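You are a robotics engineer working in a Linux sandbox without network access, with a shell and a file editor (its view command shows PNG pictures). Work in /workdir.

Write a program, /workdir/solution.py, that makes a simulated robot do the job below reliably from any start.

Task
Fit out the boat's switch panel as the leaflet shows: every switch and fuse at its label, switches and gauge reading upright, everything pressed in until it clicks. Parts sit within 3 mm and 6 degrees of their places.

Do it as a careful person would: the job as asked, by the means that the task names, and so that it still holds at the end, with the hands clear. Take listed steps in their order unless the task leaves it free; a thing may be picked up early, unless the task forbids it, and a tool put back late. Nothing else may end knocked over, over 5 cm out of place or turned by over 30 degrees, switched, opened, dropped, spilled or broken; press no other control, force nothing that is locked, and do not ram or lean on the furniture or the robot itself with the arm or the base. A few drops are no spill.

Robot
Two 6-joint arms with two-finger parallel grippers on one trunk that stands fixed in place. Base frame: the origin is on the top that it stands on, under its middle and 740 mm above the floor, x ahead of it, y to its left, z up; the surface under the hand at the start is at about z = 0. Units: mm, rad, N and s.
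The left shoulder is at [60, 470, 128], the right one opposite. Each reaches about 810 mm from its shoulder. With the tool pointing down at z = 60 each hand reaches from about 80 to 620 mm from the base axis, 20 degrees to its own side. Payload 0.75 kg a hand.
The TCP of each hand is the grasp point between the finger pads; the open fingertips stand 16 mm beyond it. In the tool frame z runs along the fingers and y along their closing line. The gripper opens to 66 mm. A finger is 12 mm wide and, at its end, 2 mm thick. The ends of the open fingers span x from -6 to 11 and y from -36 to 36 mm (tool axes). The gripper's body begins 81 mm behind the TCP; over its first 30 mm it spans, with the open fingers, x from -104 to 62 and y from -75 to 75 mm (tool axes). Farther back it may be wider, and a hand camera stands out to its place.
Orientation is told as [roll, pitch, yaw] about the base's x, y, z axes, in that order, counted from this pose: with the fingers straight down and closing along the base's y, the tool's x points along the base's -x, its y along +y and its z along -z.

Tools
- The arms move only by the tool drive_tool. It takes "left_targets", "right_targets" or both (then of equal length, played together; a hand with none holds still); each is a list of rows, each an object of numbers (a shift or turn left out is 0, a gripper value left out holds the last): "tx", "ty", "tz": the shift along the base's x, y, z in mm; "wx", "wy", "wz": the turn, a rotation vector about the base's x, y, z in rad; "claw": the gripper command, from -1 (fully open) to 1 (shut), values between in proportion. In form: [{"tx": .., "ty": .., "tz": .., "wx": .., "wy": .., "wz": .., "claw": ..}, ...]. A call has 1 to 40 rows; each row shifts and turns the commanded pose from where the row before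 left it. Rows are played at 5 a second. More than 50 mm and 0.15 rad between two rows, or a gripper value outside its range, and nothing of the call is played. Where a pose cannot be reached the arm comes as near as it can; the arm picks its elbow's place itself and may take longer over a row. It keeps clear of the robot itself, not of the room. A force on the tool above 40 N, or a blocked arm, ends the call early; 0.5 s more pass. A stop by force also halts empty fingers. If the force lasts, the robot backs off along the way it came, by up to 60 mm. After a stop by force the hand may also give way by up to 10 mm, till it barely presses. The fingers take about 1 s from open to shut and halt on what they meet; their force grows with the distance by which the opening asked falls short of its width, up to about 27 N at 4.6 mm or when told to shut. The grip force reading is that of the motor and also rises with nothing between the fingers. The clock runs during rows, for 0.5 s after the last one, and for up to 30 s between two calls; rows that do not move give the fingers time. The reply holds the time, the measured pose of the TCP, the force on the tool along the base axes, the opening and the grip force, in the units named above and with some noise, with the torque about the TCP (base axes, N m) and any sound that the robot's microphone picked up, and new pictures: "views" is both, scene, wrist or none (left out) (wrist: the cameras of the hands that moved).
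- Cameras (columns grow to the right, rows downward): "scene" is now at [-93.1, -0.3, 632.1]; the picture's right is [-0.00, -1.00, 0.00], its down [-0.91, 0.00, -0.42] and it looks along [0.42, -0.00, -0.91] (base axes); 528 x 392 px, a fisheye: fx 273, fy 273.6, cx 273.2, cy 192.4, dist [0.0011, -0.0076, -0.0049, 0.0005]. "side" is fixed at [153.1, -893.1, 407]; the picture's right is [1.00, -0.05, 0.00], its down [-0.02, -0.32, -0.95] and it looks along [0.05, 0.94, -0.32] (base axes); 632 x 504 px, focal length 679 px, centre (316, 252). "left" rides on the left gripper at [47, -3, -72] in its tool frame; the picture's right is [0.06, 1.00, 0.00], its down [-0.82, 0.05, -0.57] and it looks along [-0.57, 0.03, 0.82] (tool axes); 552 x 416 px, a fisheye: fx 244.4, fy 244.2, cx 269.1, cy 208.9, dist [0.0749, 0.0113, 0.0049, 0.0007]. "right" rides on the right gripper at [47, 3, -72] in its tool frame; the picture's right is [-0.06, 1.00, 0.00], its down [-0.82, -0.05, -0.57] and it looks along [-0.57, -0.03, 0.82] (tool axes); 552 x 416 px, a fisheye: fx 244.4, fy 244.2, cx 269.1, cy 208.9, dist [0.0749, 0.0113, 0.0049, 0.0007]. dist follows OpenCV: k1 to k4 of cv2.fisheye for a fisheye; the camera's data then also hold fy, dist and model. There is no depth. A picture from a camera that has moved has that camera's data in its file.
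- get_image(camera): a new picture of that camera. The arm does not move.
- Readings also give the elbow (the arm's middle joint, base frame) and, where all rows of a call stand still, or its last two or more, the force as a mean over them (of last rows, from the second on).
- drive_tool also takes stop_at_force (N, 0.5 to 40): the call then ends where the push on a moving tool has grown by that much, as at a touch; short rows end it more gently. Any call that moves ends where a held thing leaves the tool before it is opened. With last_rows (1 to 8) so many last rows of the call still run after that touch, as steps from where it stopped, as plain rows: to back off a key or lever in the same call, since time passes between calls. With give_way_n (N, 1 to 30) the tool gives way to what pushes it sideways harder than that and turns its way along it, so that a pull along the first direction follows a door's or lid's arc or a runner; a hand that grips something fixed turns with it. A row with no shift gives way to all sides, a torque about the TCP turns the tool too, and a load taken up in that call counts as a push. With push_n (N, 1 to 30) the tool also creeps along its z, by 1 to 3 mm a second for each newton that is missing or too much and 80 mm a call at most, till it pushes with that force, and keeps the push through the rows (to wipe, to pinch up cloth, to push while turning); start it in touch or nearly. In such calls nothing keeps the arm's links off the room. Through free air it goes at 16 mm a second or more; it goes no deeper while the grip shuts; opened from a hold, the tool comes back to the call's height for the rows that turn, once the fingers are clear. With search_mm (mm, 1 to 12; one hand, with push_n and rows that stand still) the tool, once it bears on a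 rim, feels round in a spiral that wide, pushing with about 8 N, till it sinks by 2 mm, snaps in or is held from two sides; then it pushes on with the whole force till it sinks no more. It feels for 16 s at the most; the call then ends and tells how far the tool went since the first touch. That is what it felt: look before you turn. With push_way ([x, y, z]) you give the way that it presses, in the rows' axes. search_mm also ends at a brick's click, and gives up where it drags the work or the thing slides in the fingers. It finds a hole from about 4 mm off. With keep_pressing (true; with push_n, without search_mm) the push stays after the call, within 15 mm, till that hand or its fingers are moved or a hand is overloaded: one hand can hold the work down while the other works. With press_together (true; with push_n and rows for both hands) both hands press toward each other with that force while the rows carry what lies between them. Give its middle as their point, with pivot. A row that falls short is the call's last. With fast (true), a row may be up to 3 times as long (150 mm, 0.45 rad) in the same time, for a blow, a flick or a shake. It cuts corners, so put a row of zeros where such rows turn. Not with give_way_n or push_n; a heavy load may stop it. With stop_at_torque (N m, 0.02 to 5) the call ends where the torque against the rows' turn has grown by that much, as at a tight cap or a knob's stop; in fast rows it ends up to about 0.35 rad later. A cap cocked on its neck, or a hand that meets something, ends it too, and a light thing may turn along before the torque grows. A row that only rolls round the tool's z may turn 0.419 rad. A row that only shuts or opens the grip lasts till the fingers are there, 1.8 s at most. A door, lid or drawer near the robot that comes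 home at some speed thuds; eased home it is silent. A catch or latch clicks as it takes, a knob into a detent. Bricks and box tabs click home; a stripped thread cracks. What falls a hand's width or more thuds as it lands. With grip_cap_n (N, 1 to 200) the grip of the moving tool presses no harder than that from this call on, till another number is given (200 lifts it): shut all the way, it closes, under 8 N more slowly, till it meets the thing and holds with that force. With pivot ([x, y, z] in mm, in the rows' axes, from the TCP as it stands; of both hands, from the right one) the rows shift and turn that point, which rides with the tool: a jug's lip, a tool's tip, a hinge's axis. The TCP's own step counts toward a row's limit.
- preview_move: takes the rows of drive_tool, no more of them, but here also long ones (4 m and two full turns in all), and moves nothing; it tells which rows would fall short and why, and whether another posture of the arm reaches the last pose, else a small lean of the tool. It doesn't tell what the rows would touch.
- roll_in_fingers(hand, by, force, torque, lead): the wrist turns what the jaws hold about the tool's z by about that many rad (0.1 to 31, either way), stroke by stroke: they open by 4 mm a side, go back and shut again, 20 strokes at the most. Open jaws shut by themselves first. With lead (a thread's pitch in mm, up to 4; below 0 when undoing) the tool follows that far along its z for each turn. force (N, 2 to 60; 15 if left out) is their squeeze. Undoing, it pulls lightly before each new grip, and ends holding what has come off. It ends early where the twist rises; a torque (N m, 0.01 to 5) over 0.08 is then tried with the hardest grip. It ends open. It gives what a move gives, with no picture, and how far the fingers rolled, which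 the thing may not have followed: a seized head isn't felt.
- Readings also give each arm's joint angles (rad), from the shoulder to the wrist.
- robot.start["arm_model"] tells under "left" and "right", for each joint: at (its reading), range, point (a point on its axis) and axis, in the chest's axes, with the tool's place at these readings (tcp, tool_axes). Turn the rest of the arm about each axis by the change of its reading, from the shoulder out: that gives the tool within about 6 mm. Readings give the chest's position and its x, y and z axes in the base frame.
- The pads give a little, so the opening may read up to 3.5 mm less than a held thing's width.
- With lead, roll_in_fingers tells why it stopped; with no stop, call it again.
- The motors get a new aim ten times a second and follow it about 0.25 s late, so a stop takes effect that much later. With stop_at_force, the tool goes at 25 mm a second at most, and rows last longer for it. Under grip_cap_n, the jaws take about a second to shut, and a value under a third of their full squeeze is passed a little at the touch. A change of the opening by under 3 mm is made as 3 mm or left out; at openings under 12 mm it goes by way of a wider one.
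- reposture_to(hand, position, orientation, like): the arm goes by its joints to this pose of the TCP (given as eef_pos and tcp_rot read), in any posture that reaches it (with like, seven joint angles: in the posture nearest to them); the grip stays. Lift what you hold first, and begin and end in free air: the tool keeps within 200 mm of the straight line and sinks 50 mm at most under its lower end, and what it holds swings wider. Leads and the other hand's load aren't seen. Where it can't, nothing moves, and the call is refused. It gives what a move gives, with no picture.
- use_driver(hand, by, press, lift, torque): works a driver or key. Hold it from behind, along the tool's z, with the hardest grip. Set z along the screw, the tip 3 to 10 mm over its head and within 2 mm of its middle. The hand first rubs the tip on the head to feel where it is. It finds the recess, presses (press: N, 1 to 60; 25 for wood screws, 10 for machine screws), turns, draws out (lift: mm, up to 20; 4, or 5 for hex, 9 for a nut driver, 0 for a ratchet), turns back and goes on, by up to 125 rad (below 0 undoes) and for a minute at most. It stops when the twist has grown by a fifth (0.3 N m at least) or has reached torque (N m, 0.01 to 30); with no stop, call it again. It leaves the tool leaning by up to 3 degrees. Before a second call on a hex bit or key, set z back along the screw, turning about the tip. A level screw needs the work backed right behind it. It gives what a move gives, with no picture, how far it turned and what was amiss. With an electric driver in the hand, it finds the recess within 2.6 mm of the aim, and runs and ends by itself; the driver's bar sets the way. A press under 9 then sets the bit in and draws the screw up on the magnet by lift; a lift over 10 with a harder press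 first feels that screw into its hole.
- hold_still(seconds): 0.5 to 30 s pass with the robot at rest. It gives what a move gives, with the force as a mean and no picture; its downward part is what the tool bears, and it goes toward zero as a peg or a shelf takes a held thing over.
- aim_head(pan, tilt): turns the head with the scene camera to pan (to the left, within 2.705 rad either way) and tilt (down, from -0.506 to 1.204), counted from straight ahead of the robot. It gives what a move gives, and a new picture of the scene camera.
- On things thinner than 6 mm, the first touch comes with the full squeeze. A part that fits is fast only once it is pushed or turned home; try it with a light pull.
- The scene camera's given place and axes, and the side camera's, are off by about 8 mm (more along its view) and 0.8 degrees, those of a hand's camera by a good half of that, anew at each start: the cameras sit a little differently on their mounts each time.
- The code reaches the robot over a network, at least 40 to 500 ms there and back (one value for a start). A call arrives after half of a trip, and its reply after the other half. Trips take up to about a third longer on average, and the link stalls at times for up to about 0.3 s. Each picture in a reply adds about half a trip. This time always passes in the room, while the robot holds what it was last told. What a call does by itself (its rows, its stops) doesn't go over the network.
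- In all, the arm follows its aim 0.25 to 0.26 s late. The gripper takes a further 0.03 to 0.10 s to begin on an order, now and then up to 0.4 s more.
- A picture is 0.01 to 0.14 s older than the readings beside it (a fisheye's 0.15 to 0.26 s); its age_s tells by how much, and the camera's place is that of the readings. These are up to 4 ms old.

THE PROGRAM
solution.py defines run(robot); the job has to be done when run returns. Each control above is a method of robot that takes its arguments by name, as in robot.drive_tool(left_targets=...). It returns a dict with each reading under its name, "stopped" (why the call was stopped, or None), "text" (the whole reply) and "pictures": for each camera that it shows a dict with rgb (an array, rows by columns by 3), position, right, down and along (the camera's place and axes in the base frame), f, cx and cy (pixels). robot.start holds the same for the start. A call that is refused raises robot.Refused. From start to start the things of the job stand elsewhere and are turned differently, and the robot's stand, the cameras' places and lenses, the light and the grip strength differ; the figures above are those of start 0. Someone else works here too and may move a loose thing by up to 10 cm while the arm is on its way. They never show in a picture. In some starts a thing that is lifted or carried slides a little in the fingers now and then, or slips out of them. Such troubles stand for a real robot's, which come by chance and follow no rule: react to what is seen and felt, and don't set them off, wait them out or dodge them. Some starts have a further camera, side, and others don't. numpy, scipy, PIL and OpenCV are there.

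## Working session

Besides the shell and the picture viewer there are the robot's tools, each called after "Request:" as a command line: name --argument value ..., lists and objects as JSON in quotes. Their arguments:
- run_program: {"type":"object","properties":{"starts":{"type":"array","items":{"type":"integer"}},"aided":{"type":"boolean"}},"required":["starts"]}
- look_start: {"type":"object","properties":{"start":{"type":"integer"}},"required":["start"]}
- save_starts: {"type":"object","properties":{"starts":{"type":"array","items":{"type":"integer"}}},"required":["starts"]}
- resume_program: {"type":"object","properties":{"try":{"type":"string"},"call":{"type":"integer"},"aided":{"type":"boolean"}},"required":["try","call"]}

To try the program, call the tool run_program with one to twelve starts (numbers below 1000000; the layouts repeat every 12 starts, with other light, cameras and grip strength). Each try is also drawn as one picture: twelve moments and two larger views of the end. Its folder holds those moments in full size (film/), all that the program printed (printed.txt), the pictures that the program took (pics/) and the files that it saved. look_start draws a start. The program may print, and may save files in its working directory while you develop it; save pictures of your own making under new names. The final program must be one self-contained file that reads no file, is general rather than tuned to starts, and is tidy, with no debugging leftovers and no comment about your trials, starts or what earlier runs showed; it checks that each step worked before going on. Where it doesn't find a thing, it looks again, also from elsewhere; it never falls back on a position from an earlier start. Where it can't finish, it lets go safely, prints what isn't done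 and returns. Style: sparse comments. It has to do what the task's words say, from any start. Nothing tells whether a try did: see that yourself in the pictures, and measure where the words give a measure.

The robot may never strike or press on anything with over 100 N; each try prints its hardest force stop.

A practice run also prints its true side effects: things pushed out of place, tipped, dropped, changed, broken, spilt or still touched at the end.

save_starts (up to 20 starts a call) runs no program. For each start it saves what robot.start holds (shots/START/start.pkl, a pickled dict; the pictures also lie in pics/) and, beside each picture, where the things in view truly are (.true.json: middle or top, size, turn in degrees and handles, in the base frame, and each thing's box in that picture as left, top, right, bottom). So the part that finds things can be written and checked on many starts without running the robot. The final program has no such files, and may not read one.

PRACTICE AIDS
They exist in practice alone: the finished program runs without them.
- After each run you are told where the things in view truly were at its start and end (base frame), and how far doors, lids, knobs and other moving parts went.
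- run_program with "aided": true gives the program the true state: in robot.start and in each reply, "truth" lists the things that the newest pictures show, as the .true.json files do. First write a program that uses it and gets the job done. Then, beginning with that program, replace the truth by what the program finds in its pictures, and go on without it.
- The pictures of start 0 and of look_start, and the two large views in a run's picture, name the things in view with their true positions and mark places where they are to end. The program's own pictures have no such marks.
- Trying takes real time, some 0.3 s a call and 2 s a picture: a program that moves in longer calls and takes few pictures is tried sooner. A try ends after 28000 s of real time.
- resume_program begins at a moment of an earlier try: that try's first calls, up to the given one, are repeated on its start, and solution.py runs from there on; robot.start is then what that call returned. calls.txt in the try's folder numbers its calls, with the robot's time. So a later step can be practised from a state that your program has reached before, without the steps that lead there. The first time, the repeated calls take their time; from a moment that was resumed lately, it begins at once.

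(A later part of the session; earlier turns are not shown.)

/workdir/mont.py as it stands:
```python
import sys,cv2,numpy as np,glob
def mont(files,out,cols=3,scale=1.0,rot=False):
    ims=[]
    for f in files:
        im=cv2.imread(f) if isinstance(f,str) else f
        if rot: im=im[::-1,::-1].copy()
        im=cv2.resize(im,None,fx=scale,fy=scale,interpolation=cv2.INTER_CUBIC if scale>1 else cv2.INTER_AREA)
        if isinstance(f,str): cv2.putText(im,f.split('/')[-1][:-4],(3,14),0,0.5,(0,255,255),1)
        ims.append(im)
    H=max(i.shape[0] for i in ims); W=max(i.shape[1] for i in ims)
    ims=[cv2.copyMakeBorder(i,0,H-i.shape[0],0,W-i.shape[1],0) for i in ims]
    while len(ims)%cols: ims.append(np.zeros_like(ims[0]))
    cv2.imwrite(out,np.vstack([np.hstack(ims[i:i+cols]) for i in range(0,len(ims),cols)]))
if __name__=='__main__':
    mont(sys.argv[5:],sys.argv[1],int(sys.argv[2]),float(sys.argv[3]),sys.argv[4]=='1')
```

Request:
run_program --starts '[0]' --aided true

```text
start 0: the program ran to its end; ended at 656 s after 388 calls; force stops 0; side effects: none; picture: runs/015_start0/film.png
truly, at the start (base frame, mm): red rocker switch middle [89.0, 114.0, 18.0], turned -53.0 degrees; white rocker switch middle [100.0, 169.0, 18.0], turned -85.0 degrees; blue rocker switch middle [118.0, 238.0, 18.0], turned -56.0 degrees; green rocker switch middle [321.0, 84.0, 18.0], turned -105.0 degrees; yellow rocker switch middle [329.0, 135.0, 18.0], turned -108.0 degrees; orange fuse middle [214.0, -266.0, 17.0], turned -94.0 degrees; purple fuse middle [281.0, -271.0, 17.0], turned -94.0 degrees; red fuse middle [146.0, -262.0, 17.0], turned -94.0 degrees; yellow fuse middle [248.0, -269.0, 17.0], turned -94.0 degrees; blue fuse middle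 [180.0, -264.0, 17.0], turned -94.0 degrees; volt gauge middle [164.0, -344.0, 17.0], turned -104.0 degrees; power outlet middle [223.0, -339.0, 20.0], turned -101.0 degrees; rubber dust cap middle [336.0, -349.0, 12.0], turned -66.0 degrees; switch panel leaflet middle [488.0, -34.0, 133.0], turned -96.0 degrees; fuse stand middle [214.0, -266.0, 7.0], turned -4.0 degrees
truly, at the end (base frame, mm): red rocker switch middle [225.0, 72.0, 46.0], turned -90.0 degrees; white rocker switch middle [100.0, 169.0, 18.0], turned -85.0 degrees; blue rocker switch middle [225.0, -12.0, 46.0], turned -90.0 degrees; green rocker switch middle [321.0, 84.0, 18.0], turned -105.0 degrees; yellow rocker switch middle [225.0, -96.0, 47.0], turned -91.0 degrees; orange fuse middle [183.0, 75.0, 65.0], turned -90.0 degrees; purple fuse middle [281.0, -271.0, 17.0], turned -94.0 degrees; red fuse middle [183.0, -10.0, 64.0], turned -91.0 degrees; yellow fuse middle [247.0, -269.0, 17.0], turned -94.0 degrees; blue fuse middle [183.0, -94.0, 64.0], turned -91.0 degrees; volt gauge middle [168.0, -355.0, 17.0], turned -77.0 degrees; power outlet middle [159.0, -147.0, 68.0], turned -99.0 degrees; rubber dust cap middle [186.0, -148.0, 50.0], turned -106.0 degrees; fuse stand middle [213.0, -267.0, 7.0], turned -4.0 degrees; switch panel leaflet middle [488.0, -34.0, 133.0], turned -96.0 degrees
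0, -10.0, 64.0], -91.0, 8, [53.0, 74.0])] [184.1  -11.14  48.05]
== blue fuse
pre q 0.29 [-0.52  1.31  0.11 -0.01  0.01 -0.07]
grip 3.8 [ 0.04  0.12 -0.25 -0.09  0.16 -0.01]
  hold q 0.26 [ 0.04 -0.22 -0.09  0.02 -0.   -0.24] sd [0.64 0.26 0.7  0.56 1.7  1.24]
panel q 0.81 sup 278 [-0.17 -0.15  0.17 -0.07  0.13 -0.1 ] sd [0.13 0.11 0.12 0.07 0.06 0.04]
  hold q 0.57 [ 0.11 -0.15 -0.06 -0.08  0.39  0.2 ] sd [0.48 0.26 0.75 0.55 1.49 1.4 ]
   hover True [ 0.06 -0.26  8.63 -0.12 -0.14 -0.19] [-1.7 -4.3  1.2] 3.8 
   in [ 0.42 -0.36  6.05  0.11 -0.1  -0.05] [ 0.1 -1.  11.1] 3.8 
   BLOCKED
   [([183.0, -94.0, 64.0], -91.0, 12, [52.0, 75.0])] [184.5  -95.17  48.04]
== volt gauge
pre q 0.28 [-0.35  0.71 -0.08 -0.01 -0.01 -0.06]
grip 0.0 [ -0.64  -1.78 -17.39   0.94  -0.72   1.32]
  hold q 0.00 [ 0.02 -0.01 -0.01 -0.   -0.01 -0.  ] sd [1.68 0.66 0.81 0.65 1.71 1.69]
panel q 0.62 sup 71 [0.46 0.28 0.41 0.04 0.1  0.12] sd [0.18 0.18 0.13 0.08 0.07 0.04]
  hold q 0.02 [ 0.3   0.05  0.04  0.01 -0.14  0.04] sd [1.43 0.55 0.79 0.64 1.65 1.68]
   hover False [-1.15  5.86 29.6  -4.91  0.21  0.27] [ 2.   4.  -5.9] 0.0 
   in [-3.09  8.36 27.1  -4.03  0.33 -0.24] [0.2 1.4 5.3] 0.0 
   BLOCKED
   [([168.0, -355.0, 17.0], -77.0, 0, [0.0, 34.0])] [ 245.8  -146.8    25.62]
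== power outlet
pre q 0.79 [-1.13  2.31  0.37  0.03  0.04  0.05]
grip 34.2 [-2.4  12.21 -8.27  1.   -1.07  3.24]
  hold q 0.03 [-0.61  0.04  0.16  0.04  0.29  0.23] sd [0.88 0.54 0.73 0.53 1.26 1.63]
panel q 0.67 sup 322 [-0.11 -0.3   0.43 -0.06  0.07  0.05] sd [0.11 0.13 0.12 0.07 0.05 0.04]
  hold q 0.04 [ 0.27 -0.1  -0.03 -0.03 -0.08 -0.13] sd [0.85 0.52 0.73 0.53 1.28 1.64]
   hover False [-0.77 -0.27 33.15 -5.71  0.12 -2.4 ] [ 0.7  1.2 -0.5] 34.2 
   in [-1.77  0.38 27.73 -5.72  0.13 -2.38] [0.7 1.1 5.5] 34.2 
   BLOCKED
   [([176.0, -145.0, 68.0], -89.0, 0, [48.0, 87.0])] [ 187.67 -147.21   18.44]
== rubber dust cap
pre q 0.77 [-0.58  2.04 -0.57 -0.02 -0.04 -0.08]
grip 12.2 [-0.66 -1.56 -9.12  1.33 -0.34  0.25]
  hold q 0.10 [-0.39  0.09  0.11  0.03  0.12 -0.04] sd [0.48 0.53 0.73 0.57 1.34 1.7 ]
panel q 0.67 sup 154 [-1.3   0.86 -0.82  0.05 -0.19 -0.32] sd [0.1  0.11 0.11 0.07 0.05 0.03]
  hold q 0.10 [-0.05  0.09  0.04  0.03  0.09  0.05] sd [0.49 0.54 0.75 0.57 1.43 1.71]
   hover False [-0.01  1.09 12.31 -5.37  0.08 -2.06] [ 3.1  6.9 -1.9] 12.2 
   in [-1.96  0.33  7.06 -5.51  0.45 -2.12] [0.7 1.1 5.8] 12.2 
   BLOCKED
   [([186.0, -148.0, 50.0], -106.0, 35, [30.0, 70.0])] [ 187.72 -147.19   48.82]
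```

```bash
cd /workdir; cat $(ls -d runs/* | tail -1)/printed.txt | cut -c1-170 | tail -n +13 | head -120
```

```text
== red rocker switch
pre q 0.70 [-0.7  -0.47  0.84  0.03 -0.09 -0.07]
grip 38.0 [-0.47 -0.42 -0.39  0.01 -0.07  0.28]
  hold q 0.59 [ 0.15 -0.43 -0.63 -0.08 -0.02 -0.18] sd [0.13 0.17 0.24 0.35 0.33 0.31]
panel q 0.79 sup 453 [-0.12 -0.5   0.12  0.03  0.02 -0.12] sd [0.14 0.15 0.15 0.1  0.07 0.05]
  hold q 0.44 [-0.02 -0.02  0.18  0.09  0.36  0.07] sd [0.38 0.24 0.29 0.47 0.8  0.4 ]
   hover True [-0.03  0.1  23.04 -0.13  0.14  0.06] [-3.5 11.5 -2.7] 38.0 
   in [ 0.11 -0.42 18.55  0.15 -0.04 -0.09] [-0.3  2.   2.9] 38.0 
   deep [ 0.19 -0.26  3.64  0.01 -0.05 -0.05] [ 1.7 -3.7  5.5] 38.0 
   z1.0 [-0.01 -0.38  2.14  0.   -0.05 -0.06] [ 1.32 -4.17  6.17] 38.0 
   z-0.5 [-0.01 -0.28  2.04  0.   -0.05  0.06] [ 1.06 -3.5  10.04] 38.0 
   z-2.0 [ 0.54 -0.01  2.03  0.12 -0.23  0.05] [ 3.17 -7.41 13.34] 38.0 
   z-3.5 [ 0.91  0.13  1.61  0.05 -0.33 -0.07] [ 1.64 -5.57 15.15] 38.0 
   z-5.0 [ 1.02  0.25  1.62  0.22 -0.45 -0.07] [ 0.92 -3.91 17.93] 38.0 
   z-6.5 [ 1.09  0.28  1.5   0.28 -0.68 -0.08] [ 1.11 -3.03 19.8 ] 38.0 
   z-8.0 [ 1.09  0.28  1.4   0.28 -0.68 -0.08] [-0.7  -0.5  21.45] 38.0 
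   z-9.5 [ 0.74 -0.01  0.7   0.16 -0.62 -0.08] [-0.43  0.16 21.78] 38.0 heard: snap
   [([225.0, 72.0, 46.0], -90.0, 0, [28.0, 63.0])] [224.4   73.19  27.34]
== blue rocker switch
pre q 0.74 [-1.32 -1.68  0.52 -0.02 -0.01  0.54]
grip 38.0 [ 0.07  0.13 -0.44  0.   -0.23 -0.1 ]
  hold q 0.60 [ 0.7   0.06 -0.34 -0.21 -0.04 -0.  ] sd [0.14 0.17 0.26 0.36 0.35 0.32]
panel q 0.82 sup 416 [ 0.29 -0.28  0.03  0.23 -0.05  0.01] sd [0.15 0.23 0.16 0.1  0.06 0.04]
  hold q 0.41 [-0.08 -0.    0.06  0.08  0.8   0.22] sd [0.23 0.25 0.3  0.49 0.48 0.42]
   hover True [-0.17  0.15 23.35  0.02 -0.02  0.22] [ 3.2 -7.5 -4.4] 38.0 
   in [-0.05 -0.17 18.54  0.01 -0.07 -0.15] [ 0.6 -1.9  4.8] 38.0 
   deep [ 0.2  -0.28  2.23 -0.01 -0.19 -0.13] [ 1.2 -4.1  4.5] 38.0 
   z1.0 [ 0.27 -0.19  1.85  0.11 -0.14 -0.18] [-3.13  8.26  3.22] 38.0 
   z-0.5 [ 0.8  -0.16  1.64  0.16 -0.31 -0.13] [-1.64  4.02  7.51] 38.0 
   z-2.0 [ 0.99 -0.08  1.53  0.17 -0.44  0.15] [ 0.48 -1.5  11.2 ] 38.0 
   z-3.5 [ 0.99 -0.08  1.53  0.17 -0.44  0.15] [-1.6   3.43 11.7 ] 38.0 
   z-5.0 [ 0.99 -0.08  1.43  0.17 -0.44  0.15] [ 0.12 -2.46 15.85] 38.0 
   z-6.5 [ 0.99 -0.08  1.43  0.17 -0.44  0.15] [ 0.87 -3.04 17.71] 38.0 
   z-8.0 [ 0.99 -0.08  1.33  0.17 -0.44  0.15] [ 0.05 -1.17 18.6 ] 38.0 
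   z-9.5 [ 0.93 -0.08  1.32  0.17 -0.49  0.15] [ 0.59 -1.45 20.29] 38.0 
   z-11.0 [ 0.93 -0.39  0.32  0.16 -0.49  0.03] [-0.6   0.12 20.  ] 38.0 heard: snap
   [([225.0, -12.0, 46.0], -90.0, 0, [28.0, 63.0])] [225.13 -10.84  27.34]
== yellow rocker switch
pre q 0.48 [-1.83 -0.49  0.52  0.01 -0.14  0.07]
grip 38.0 [-0.04 -0.32  0.29  0.16 -0.08  0.15]
  hold q 0.42 [-0.12 -0.37 -0.04  0.07  1.82  0.09] sd [0.22 0.15 0.3  0.34 0.35 0.46]
panel q 0.87 sup 294 [ 0.28 -0.25 -0.2   0.11 -0.19  0.05] sd [0.18 0.34 0.23 0.1  0.06 0.05]
  hold q 0.44 [ 0.22  0.07 -0.6  -0.06  0.53  0.02] sd [0.26 0.18 0.23 0.39 0.41 0.47]
   hover True [ 0.28 -0.04 23.68 -0.14  0.09 -0.03] [-6.7 16.4 -2. ] 38.0 
   in [ 1.43  0.49 21.71  0.08 -0.21  0.27] [ 2.3 -5.6  9.3] 38.0 
   BLOCKED
   [([225.0, -96.0, 47.0], -91.0, 0, [29.0, 64.0])] [225.63 -94.89  27.33]
== orange fuse
pre q 0.14 [-0.06  0.61 -0.03 -0.    0.01  0.  ]
grip 3.8 [-0.01 -0.08  0.48 -0.    0.05  0.04]
  hold q 0.42 [-0.24 -0.19  0.14 -0.07 -0.02 -0.03] sd [0.75 0.19 0.61 0.6  1.7  0.95]
panel q 0.77 sup 324 [-0.11 -0.87 -0.17 -0.25 -0.09  0.05] sd [0.21 0.58 0.34 0.11 0.07 0.05]
  hold q 0.47 [ 0.18  0.    0.05 -0.24  0.02 -0.24] sd [0.75 0.19 0.55 0.63 1.62 1.03]
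   hover True [ 0.05 -0.31  8.58  0.04 -0.03  0.16] [ 1.3  4.7 -0.7] 3.8 
   in [-1.37 -0.03  7.32  0.29  0.35 -0.02] [-0.3 -1.3  4.9] 3.8 
   BLOCKED
   [([183.0, 75.0, 65.0], -90.0, 10, [54.0, 76.0])] [183.51  72.87  48.06]
== red fuse
pre q 0.22 [-1.11  1.02  0.1  -0.01 -0.01 -0.48]
grip 3.8 [-0.78 -0.37 -0.22 -0.01 -0.15  0.09]
  hold q 0.39 [-0.23  0.08  0.05 -0.02  0.08  0.14] sd [0.56 0.26 0.66 0.56 1.67 1.21]
panel q 0.85 sup 371 [-0.14 -0.11 -0.01 -0.17  0.02  0.11] sd [0.15 0.14 0.19 0.08 0.07 0.04]
  hold q 0.46 [ 0.06  0.01  0.01 -0.06  0.2   0.39] sd [0.5  0.27 0.76 0.55 1.64 1.45]
   hover True [-0.09  0.23  9.02  0.07  0.02  0.1 ] [1.8 6.3 3.1] 3.8 
   in [-0.31 -0.32  6.    0.03  0.26  0.01] [-0.8 -4.8 11.1] 3.8 
   BLOCKED
   [([183.0, -10.0, 64.0], -91.0, 8, [53.0, 74.0])] [184.1  -11.14  48.05]
== blue fuse
pre q 0.29 [-0.52  1.31  0.11 -0.01  0.01 -0.07]
grip 3.8 [ 0.04  0.12 -0.25 -0.09  0.16 -0.01]
  hold q 0.26 [ 0.04 -0.22 -0.09  0.02 -0.   -0.24] sd [0.64 0.26 0.7  0.56 1.7  1.24]
panel q 0.81 sup 278 [-0.17 -0.15  0.17 -0.07  0.13 -0.1 ] sd [0.13 0.11 0.12 0.07 0.06 0.04]
  hold q 0.57 [ 0.11 -0.15 -0.06 -0.08  0.39  0.2 ] sd [0.48 0.26 0.75 0.55 1.49 1.4 ]
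   hover True [ 0.06 -0.26  8.63 -0.12 -0.14 -0.19] [-1.7 -4.3  1.2] 3.8 
   in [ 0.42 -0.36  6.05  0.11 -0.1  -0.05] [ 0.1 -1.  11.1] 3.8 
   BLOCKED
   [([183.0, -94.0, 64.0], -91.0, 12, [52.0, 75.0])] [184.5  -95.17  48.04]
== volt gauge
pre q 0.28 [-0.35  0.71 -0.08 -0.01 -0.01 -0.06]
grip 0.0 [ -0.64  -1.78 -17.39   0.94  -0.72   1.32]
  hold q 0.00 [ 0.02 -0.01 -0.01 -0.   -0.01 -0.  ] sd [1.68 0.66 0.81 0.65 1.71 1.69]
panel q 0.62 sup 71 [0.46 0.28 0.41 0.04 0.1  0.12] sd [0.18 0.18 0.13 0.08 0.07 0.04]
  hold q 0.02 [ 0.3   0.05  0.04  0.01 -0.14  0.04] sd [1.43 0.55 0.79 0.64 1.65 1.68]
   hover False [-1.15  5.86 29.6  -4.91  0.21  0.27] [ 2.   4.  -5.9] 0.0 
   in [-3.09  8.36 27.1  -4.03  0.33 -0.24] [0.2 1.4 5.3] 0.0 
   BLOCKED
   [([168.0, -355.0, 17.0], -77.0, 0, [0.0, 34.0])] [ 245.8  -146.8    25.62]
== power outlet
pre q 0.79 [-1.13  2.31  0.37  0.03  0.04  0.05]
grip 34.2 [-2.4  12.21 -8.27  1.   -1.07  3.24]
  hold q 0.03 [-0.61  0.04  0.16  0.04  0.29  0.23] sd [0.88 0.54 0.73 0.53 1.26 1.63]
panel q 0.67 sup 322 [-0.11 -0.3   0.43 -0.06  0.07  0.05] sd [0.11 0.13 0.12 0.07 0.05 0.04]
  hold q 0.04 [ 0.27 -0.1  -0.03 -0.03 -0.08 -0.13] sd [0.85 0.52 0.73 0.53 1.28 1.64]
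   hover False [-0.77 -0.27 33.15 -5.71  0.12 -2.4 ] [ 0.7  1.2 -0.5] 34.2 
   in [-1.77  0.38 27.73 -5.72  0.13 -2.38] [0.7 1.1 5.5] 34.2 
   BLOCKED
   [([176.0, -145.0, 68.0], -89.0, 0, [48.0, 87.0])] [ 187.67 -147.21   18.44]
== rubber dust cap
pre q 0.77 [-0.58  2.04 -0.57 -0.02 -0.04 -0.08]
grip 12.2 [-0.66 -1.56 -9.12  1.33 -0.34  0.25]
  hold q 0.10 [-0.39  0.09  0.11  0.03  0.12 -0.04] sd [0.48 0.53 0.73 0.57 1.34 1.7 ]
panel q 0.67 sup 154 [-1.3   0.86 -0.82  0.05 -0.19 -0.32] sd [0.1  0.11 0.11 0.07 0.05 0.03]
  hold q 0.10 [-0.05  0.09  0.04  0.03  0.09  0.05] sd [0.49 0.54 0.75 0.57 1.43 1.71]
   hover False [-0.01  1.09 12.31 -5.37  0.08 -2.06] [ 3.1  6.9 -1.9] 12.2 
   in [-1.96  0.33  7.06 -5.51  0.45 -2.12] [0.7 1.1 5.8] 12.2 
   BLOCKED
   [([186.0, -148.0, 50.0], -106.0, 35, [30.0, 70.0])] [ 187.72 -147.19   48.82]
```

```bash
cd /workdir && ls && wc -l src/*.py exlib.py ex8.py dev.py && cat src/a_geom.py src/b_vision.py
```

```text
base0.py
cal1.pkl
cal1.py
cal2.py
cal3.py
cal4.py
dev.py
ex2.py
ex3.py
ex4.py
ex5.py
ex6.py
ex7.py
ex8.py
exlib.py
explore.py
k1.py
k2.py
k3.py
k4.py
k5.py
kin0.py
ld.py
m_fing.py
m_fing2.py
m_fing3.py
m_panel.py
m_panel2.py
m_parts.py
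m_parts2.py
mont.py
mount0.pkl
panel0.pkl
panel1.pkl
pics
plot.py
runs
shots
solution.py
src
start0
t1.py
t2.py
t3.py
t4.py
t5.py
t6.py
v
vis0.py
zoom.py
   76 src/a_geom.py
  221 src/b_vision.py
  120 src/c_models.py
   53 src/d_kin.py
  155 src/e_arm.py
   34 exlib.py
   39 ex8.py
   80 dev.py
  778 total
"""Fits out the boat's switch panel: switches, then fuses, then gauge, outlet and dust cap."""
import itertools

import cv2
import numpy as np
from scipy.ndimage import convolve1d, gaussian_filter1d
from scipy.optimize import least_squares
from scipy.spatial.transform import Rotation

PI = np.pi
HANDS = ("left", "right")


# ---------------------------------------------------------------- poses (4 x 4, mm and rad)

def frame(rot=None, pos=(0, 0, 0)):
    m = np.eye(4)
    if rot is not None:
        m[:3, :3] = rot
    m[:3, 3] = pos
    return m


def shift(x=0.0, y=0.0, z=0.0):
    return frame(None, (x, y, z))


def turn(x=0.0, y=0.0, z=0.0):
    return frame(cv2.Rodrigues(np.array([x, y, z], float))[0])


def flat(x, y, yaw, z=0.0):
    return shift(x, y, z) @ turn(z=yaw)


def pose_of(v):
    return shift(*v[:3]) @ turn(*v[3:])


def vector_of(m):
    return np.r_[m[:3, 3], Rotation.from_matrix(m[:3, :3]).as_rotvec()]


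def inverse(m):
    return frame(m[:3, :3].T, -m[:3, :3].T @ m[:3, 3])


def apply(m, points):
    return np.asarray(points, float) @ m[:3, :3].T + m[:3, 3]


def yaw_of(m):
    return np.arctan2(m[1, 0] - m[0, 1], m[0, 0] + m[1, 1])


def tilt_of(m):
    return np.arccos(np.clip(m[2, 2], -1, 1))


def wrap(angle, period=2 * PI):
    return (angle + period / 2) % period - period / 2


def unit(v):
    return v / (np.linalg.norm(v, axis=-1, keepdims=True) + 1e-12)


def adjoint(m):
    """Takes a small motion given in the frame m to the frame that m is given in."""
    rot, (x, y, z) = m[:3, :3], m[:3, 3]
    return np.block([[rot, np.array([[0, -z, y], [z, 0, -x], [-y, x, 0]]) @ rot], [np.zeros((3, 3)), rot]])


def spread(*sigmas):
    return np.diag(np.square(sigmas))


# ---------------------------------------------------------------- pictures and solid models

class Picture:
    def __init__(self, data):
        self.rgb = np.ascontiguousarray(data["rgb"])
        self.image = self.rgb.astype(np.float32)
        axes = np.array([data["right"], data["down"], data["along"]]).T
        self.pose = frame(Rotation.from_matrix(axes).as_matrix(), data["position"])
        self.focal = np.array([data["f"], data.get("fy", data["f"])])
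        self.centre = np.array([data["cx"], data["cy"]])
        self.size = np.array(self.rgb.shape[1::-1])
        self.angles = np.linspace(0, 1.45, 2000)
        if data.get("model") == "fisheye":
            self.radii = self.angles * np.polyval([*data["dist"][::-1], 1], self.angles ** 2)
        else:
            self.radii = np.tan(self.angles)

    def project(self, p):
        r = np.hypot(p[..., 0], p[..., 1]) + 1e-9
        radius = np.interp(np.arctan2(r, p[..., 2]), self.angles, self.radii, right=9.0)
        return p[..., :2] * (radius / r)[..., None] * self.focal + self.centre

    def rays(self, pixels):
        xy = (np.asarray(pixels, float) - self.centre) / self.focal
        r = np.hypot(xy[..., 0], xy[..., 1])[..., None] + 1e-9
        angle = np.interp(r, self.radii, self.angles)
        return np.concatenate([np.sin(angle) * xy / r, np.cos(angle)], -1)

    def shows(self, pixels, margin=4):
        within = np.all((pixels > margin) & (pixels < self.size - 1 - margin), -1)
        return within & (np.linalg.norm(pixels - self.size / 2, axis=-1) < 0.53 * self.size[0] - margin)

    def sample(self, pixels):
        p = pixels.astype(np.float32)
        return cv2.remap(self.image, p[..., 0], p[..., 1], cv2.INTER_CUBIC, borderMode=cv2.BORDER_REPLICATE)


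class Solid:
    """A convex body between two outlines, less its holes. Only bodies with a weight are tracked."""

    def __init__(self, low, high, colour, side=None, holes=(), weight=1.0):
        n = len(low)
        self.corners = np.vstack([low, high])
        self.middle = self.corners.mean(0)
        self.radius = np.linalg.norm(self.corners - self.middle, axis=1).max()
        after = np.roll(np.arange(n), -1)
        normals = [np.cross(low[n // 3] - low[0], low[2 * n // 3] - low[0]),
                   np.cross(high[n // 3] - high[0], high[2 * n // 3] - high[0]),
                   *np.cross(high[after] - low, high - low[after])]
        anchors = np.vstack([low[0], high[0], (low + high[after]) / 2])
        self.normals = unit(np.array(normals))
        self.normals *= np.sign(np.sum(self.normals * (anchors - self.middle), 1))[:, None]
        self.offsets = np.sum(self.normals * anchors, 1)
        self.colours = np.array([colour, colour] + [colour if side is None else side] * n, float)
        self.holes, self.weight = holes, weight
        i = np.arange(n)
        self.edges = np.vstack([np.c_[i, after, 0 * i, i + 2], np.c_[i + n, after + n, 0 * i + 1, i + 2],
                                np.c_[after, after + n, i + 2, after + 2]])
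        self.smooth = np.sum(self.normals[self.edges[:, 2]] * self.normals[self.edges[:, 3]], 1) > 0.7

    def span(self, eye, rays):
        slope = rays @ self.normals.T
        t = (self.offsets - self.normals @ eye) / np.where(np.abs(slope) < 1e-9, 1e-9, slope)
        front, back = np.where(slope < -1e-9, t, -1e9), np.where(slope < -1e-9, 1e9, t)
        return front.max(1), back.min(1), front.argmax(1), back.argmin(1)

    def cast(self, eye, rays, up):
        near, far, face, _ = self.span(eye, rays)
        colour, normal = self.colours[face], self.normals[face]
        for hole in self.holes:
            enter, leave, _, wall = hole.span(eye, rays)
            inside = (enter <= near + 1e-3) & (near < leave)
            near[inside], colour[inside] = leave[inside], hole.colours[wall[inside]]
            normal[inside] = -hole.normals[wall[inside]]
        near[(near >= far) | (near < 0)] = np.inf
        return near, colour * (0.62 + 0.38 * np.clip(normal @ up, -0.3, 1))[:, None]

    def outline(self, eye, spacing, hole=False):
        """Points on the edges that can show from the eye, and the edges' directions."""
        facing = (self.normals @ eye > self.offsets)[self.edges[:, 2:]]
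        chosen = np.where(self.smooth, facing[:, 0] != facing[:, 1], hole | facing.any(1))
        a, b = self.corners[self.edges[chosen, 0]], self.corners[self.edges[chosen, 1]]
        length = np.linalg.norm(b - a, axis=1)
        at = np.arange(spacing / 2, length.sum(), spacing)
        k = np.searchsorted(np.cumsum(length), at)
        part = (at - (np.cumsum(length) - length)[k]) / length[k]
        return a[k] + part[:, None] * (b - a)[k], unit(b - a)[k]


def oblong(x, y, z, at=(0, 0), corner=0.0):
    if corner:
        angles = (np.arange(4)[:, None] + np.linspace(0, 1, 4)).ravel() * PI / 2
        signs = np.repeat([[1, 1], [-1, 1], [-1, -1], [1, -1]], 4, 0)
        xy = signs * (x / 2 - corner, y / 2 - corner) + corner * np.c_[np.cos(angles), np.sin(angles)]
    else:
        xy = np.array([[1, 1], [-1, 1], [-1, -1], [1, -1]]) * (x / 2, y / 2)
    return np.c_[xy + at, np.full(len(xy), z)]


def circle(diameter, z, at=(0, 0), n=32):
    angles = np.arange(n) * 2 * PI / n
    radius = diameter / 2 * (1 + PI ** 2 / (3 * n * n))
    return np.c_[at[0] + radius * np.cos(angles), at[1] + radius * np.sin(angles), np.full(n, z)]


def box(x, y, z0, z1, colour, at=(0, 0), corner=0.0, **more):
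    return Solid(oblong(x, y, z0, at, corner), oblong(x, y, z1, at, corner), colour, **more)


def disc(diameter, z0, z1, colour, at=(0, 0), n=32, **more):
    return Solid(circle(diameter, z0, at, n), circle(diameter, z1, at, n), colour, **more)


def render(scene, rays, up, ground):
    """Depth, colour and number of the model that each ray meets. Poses are in the camera's frame."""
    depth, owner = np.full(len(rays), np.inf), np.full(len(rays), -1)
    colour = np.tile(np.asarray(ground, float), (len(rays), 1))
    for number, (solids, pose) in enumerate(scene):
        eye, local = inverse(pose)[:3, 3], rays @ pose[:3, :3]
        for solid in solids:
            to = solid.middle - eye
            reach = to @ to - solid.radius ** 2
            near = np.flatnonzero(local @ to > np.sqrt(reach)) if reach > 0 else np.arange(len(rays))
            if len(near):
                t, c = solid.cast(eye, local[near], up @ pose[:3, :3])
                first = t < depth[near]
                depth[near[first]], colour[near[first]], owner[near[first]] = t[first], c[first], number
    return depth, colour, owner


class Edges:
    """Compares the picture with the model's expected look across each of its visible edges."""

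    def __init__(self, picture, solids, pose, others, up, ground, reach, spacing=7.0):
        eye, scene = inverse(pose)[:3, 3], [(solids, pose), *others]
        found = [(np.zeros((0, 3)), np.zeros((0, 3)), np.zeros(0))]
        for solid in solids:
            for body in (solid, *solid.holes):
                if body.weight:
                    step = spacing * max(np.linalg.norm(body.middle - eye), 60) / picture.focal[0]
                    points, ways = body.outline(eye, step, body is not solid)
                    found.append((points, ways, np.full(len(points), body.weight)))
        points, ways, weight = (np.concatenate(x) for x in zip(*found))
        seen = apply(pose, points)
        keep = picture.shows(picture.project(seen), 6)
        keep[keep] = render(scene, unit(seen[keep]), up, ground)[0] > np.linalg.norm(seen[keep], axis=1) - 0.6
        points, ways, weight = points[keep], ways[keep], weight[keep]
        self.picture, self.points, self.weight = picture, points, weight
        if len(points) == 0:
            return
        pixels = picture.project(apply(pose, points))
        along = unit(picture.project(apply(pose, points + 0.1 * ways)) - pixels)
        across = along[:, ::-1] * (1, -1)

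        def line(half):
            return pixels[:, None] + np.arange(-half + 0.25, half, 0.5)[:, None] * across[:, None]

        colours = render(scene, picture.rays(line(6)).reshape(-1, 3), up, ground)[1].reshape(len(points), -1, 3)
        middle = np.linalg.norm(colours[:, 12] - colours[:, 11], axis=1)
        blurred = gaussian_filter1d(colours ** 2.2, 1.35, 1, mode="nearest") ** (1 / 2.2)  # lenses blur light
        model = np.diff(gaussian_filter1d(blurred, 1.2, 1, mode="nearest"), axis=1)[:, 4:-4]
        real = sum(picture.sample(line(reach + 4) + k * along[:, None]) for k in (-1.5, 0, 1.5)) / 3
        real = np.diff(gaussian_filter1d(real, 1.0, 1, mode="nearest"), axis=1)
        window = np.exp(-0.5 * (np.arange(-7, 8) / 3.6) ** 2)
        windows = np.lib.stride_tricks.sliding_window_view(real, 15, axis=1)
        overlap = np.einsum("nsck,nkc,k->ns", windows, model, window)
        energy = convolve1d(np.sum(real ** 2, 2), window, axis=1)[:, 7:-7]
        expected = np.sum(model ** 2, 2) @ window
        score = overlap / np.sqrt((energy + 0.15 * expected[:, None] + 8) * (expected[:, None] + 1e-6))
        score *= np.minimum(1, 1.6 * np.sqrt((expected[:, None] + 8) / (energy + 8))) ** 0.5
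        keep = middle > 18
        self.points, self.pixels, self.across = points[keep], pixels[keep], across[keep]
        self.weight = (weight * np.minimum(1, middle / 90))[keep]
        self.score, self.overlap, self.reach = score[keep], overlap[keep], reach

    def offsets(self, pose):
        return np.sum((self.picture.project(apply(pose, self.points)) - self.pixels) * self.across, 1)

    def match(self, pose, width):
        """For each edge point: how far off the nearest good match lies, and how good it is."""
        now, steps = self.offsets(pose), np.arange(-self.reach, self.reach + 0.25, 0.5)
        peak = np.zeros(self.score.shape, bool)
        peak[:, 1:-1] = (self.overlap[:, 1:-1] >= self.overlap[:, 2:]) & (self.overlap[:, 1:-1] > self.overlap[:, :-2])
        good = peak * np.clip((self.score - 0.4) / 0.4, 0, 1)
        k = np.clip((good / (1 + ((steps - now[:, None]) / width) ** 2)).argmax(1), 1, len(steps) - 2)
        rows = np.arange(len(k))
        a, b, c = (self.overlap[rows, k + j] for j in (-1, 0, 1))
        return steps[k] + 0.25 * np.clip((c - a) / (2 * b - a - c + 1e-9), -1, 1) - now, good[rows, k]


class Fit:
    """A model's pose in the camera's frame, from a guess and its covariance (in the model's frame)."""

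    def __init__(self, picture, solids, guess, covariance, others=(), up=None, ground=(165, 160, 140),
                 reaches=(8, 4, 3), start=None):
        up = guess[:3, 2] if up is None else up
        prior = np.linalg.inv(covariance)
        self.pose, self.quality, self.support = guess if start is None else start, 0.0, 0.0
        self.information = np.zeros((6, 6))
        for reach in reaches:
            edges = Edges(picture, solids, self.pose, others, up, ground, reach, 4.0 + reach * 0.6)
            if len(edges.points) < 5:
                self.quality = self.support = 0.0
                return
            base = edges.offsets(self.pose)
            slopes = np.array([(edges.offsets(self.pose @ pose_of(d)) - base) / d.sum()
                               for d in np.diag([0.05] * 3 + [0.001] * 3)]).T
            for width in np.geomspace(reach * 0.6, max(0.7, reach * 0.2), 5):
                error, good = edges.match(self.pose, width)
                weight = edges.weight * good / (1 + (error / width) ** 2) ** 2
                self.information = (slopes.T * weight) @ slopes / max(width, 0.8) ** 2
                pull = (slopes.T * weight) @ error / max(width, 0.8) ** 2
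                pull += prior @ vector_of(inverse(self.pose) @ guess)
                self.pose = self.pose @ pose_of(np.linalg.solve(self.information + prior, pull))
        error, good = edges.match(self.pose, 1.0)
        self.edges, self.error, self.weight = edges, error, weight
        self.support = np.sum(edges.weight * good * (np.abs(error) < 1.2))
        self.quality = self.support / edges.weight.sum()
        self.covariance = np.linalg.inv(self.information + prior)
```

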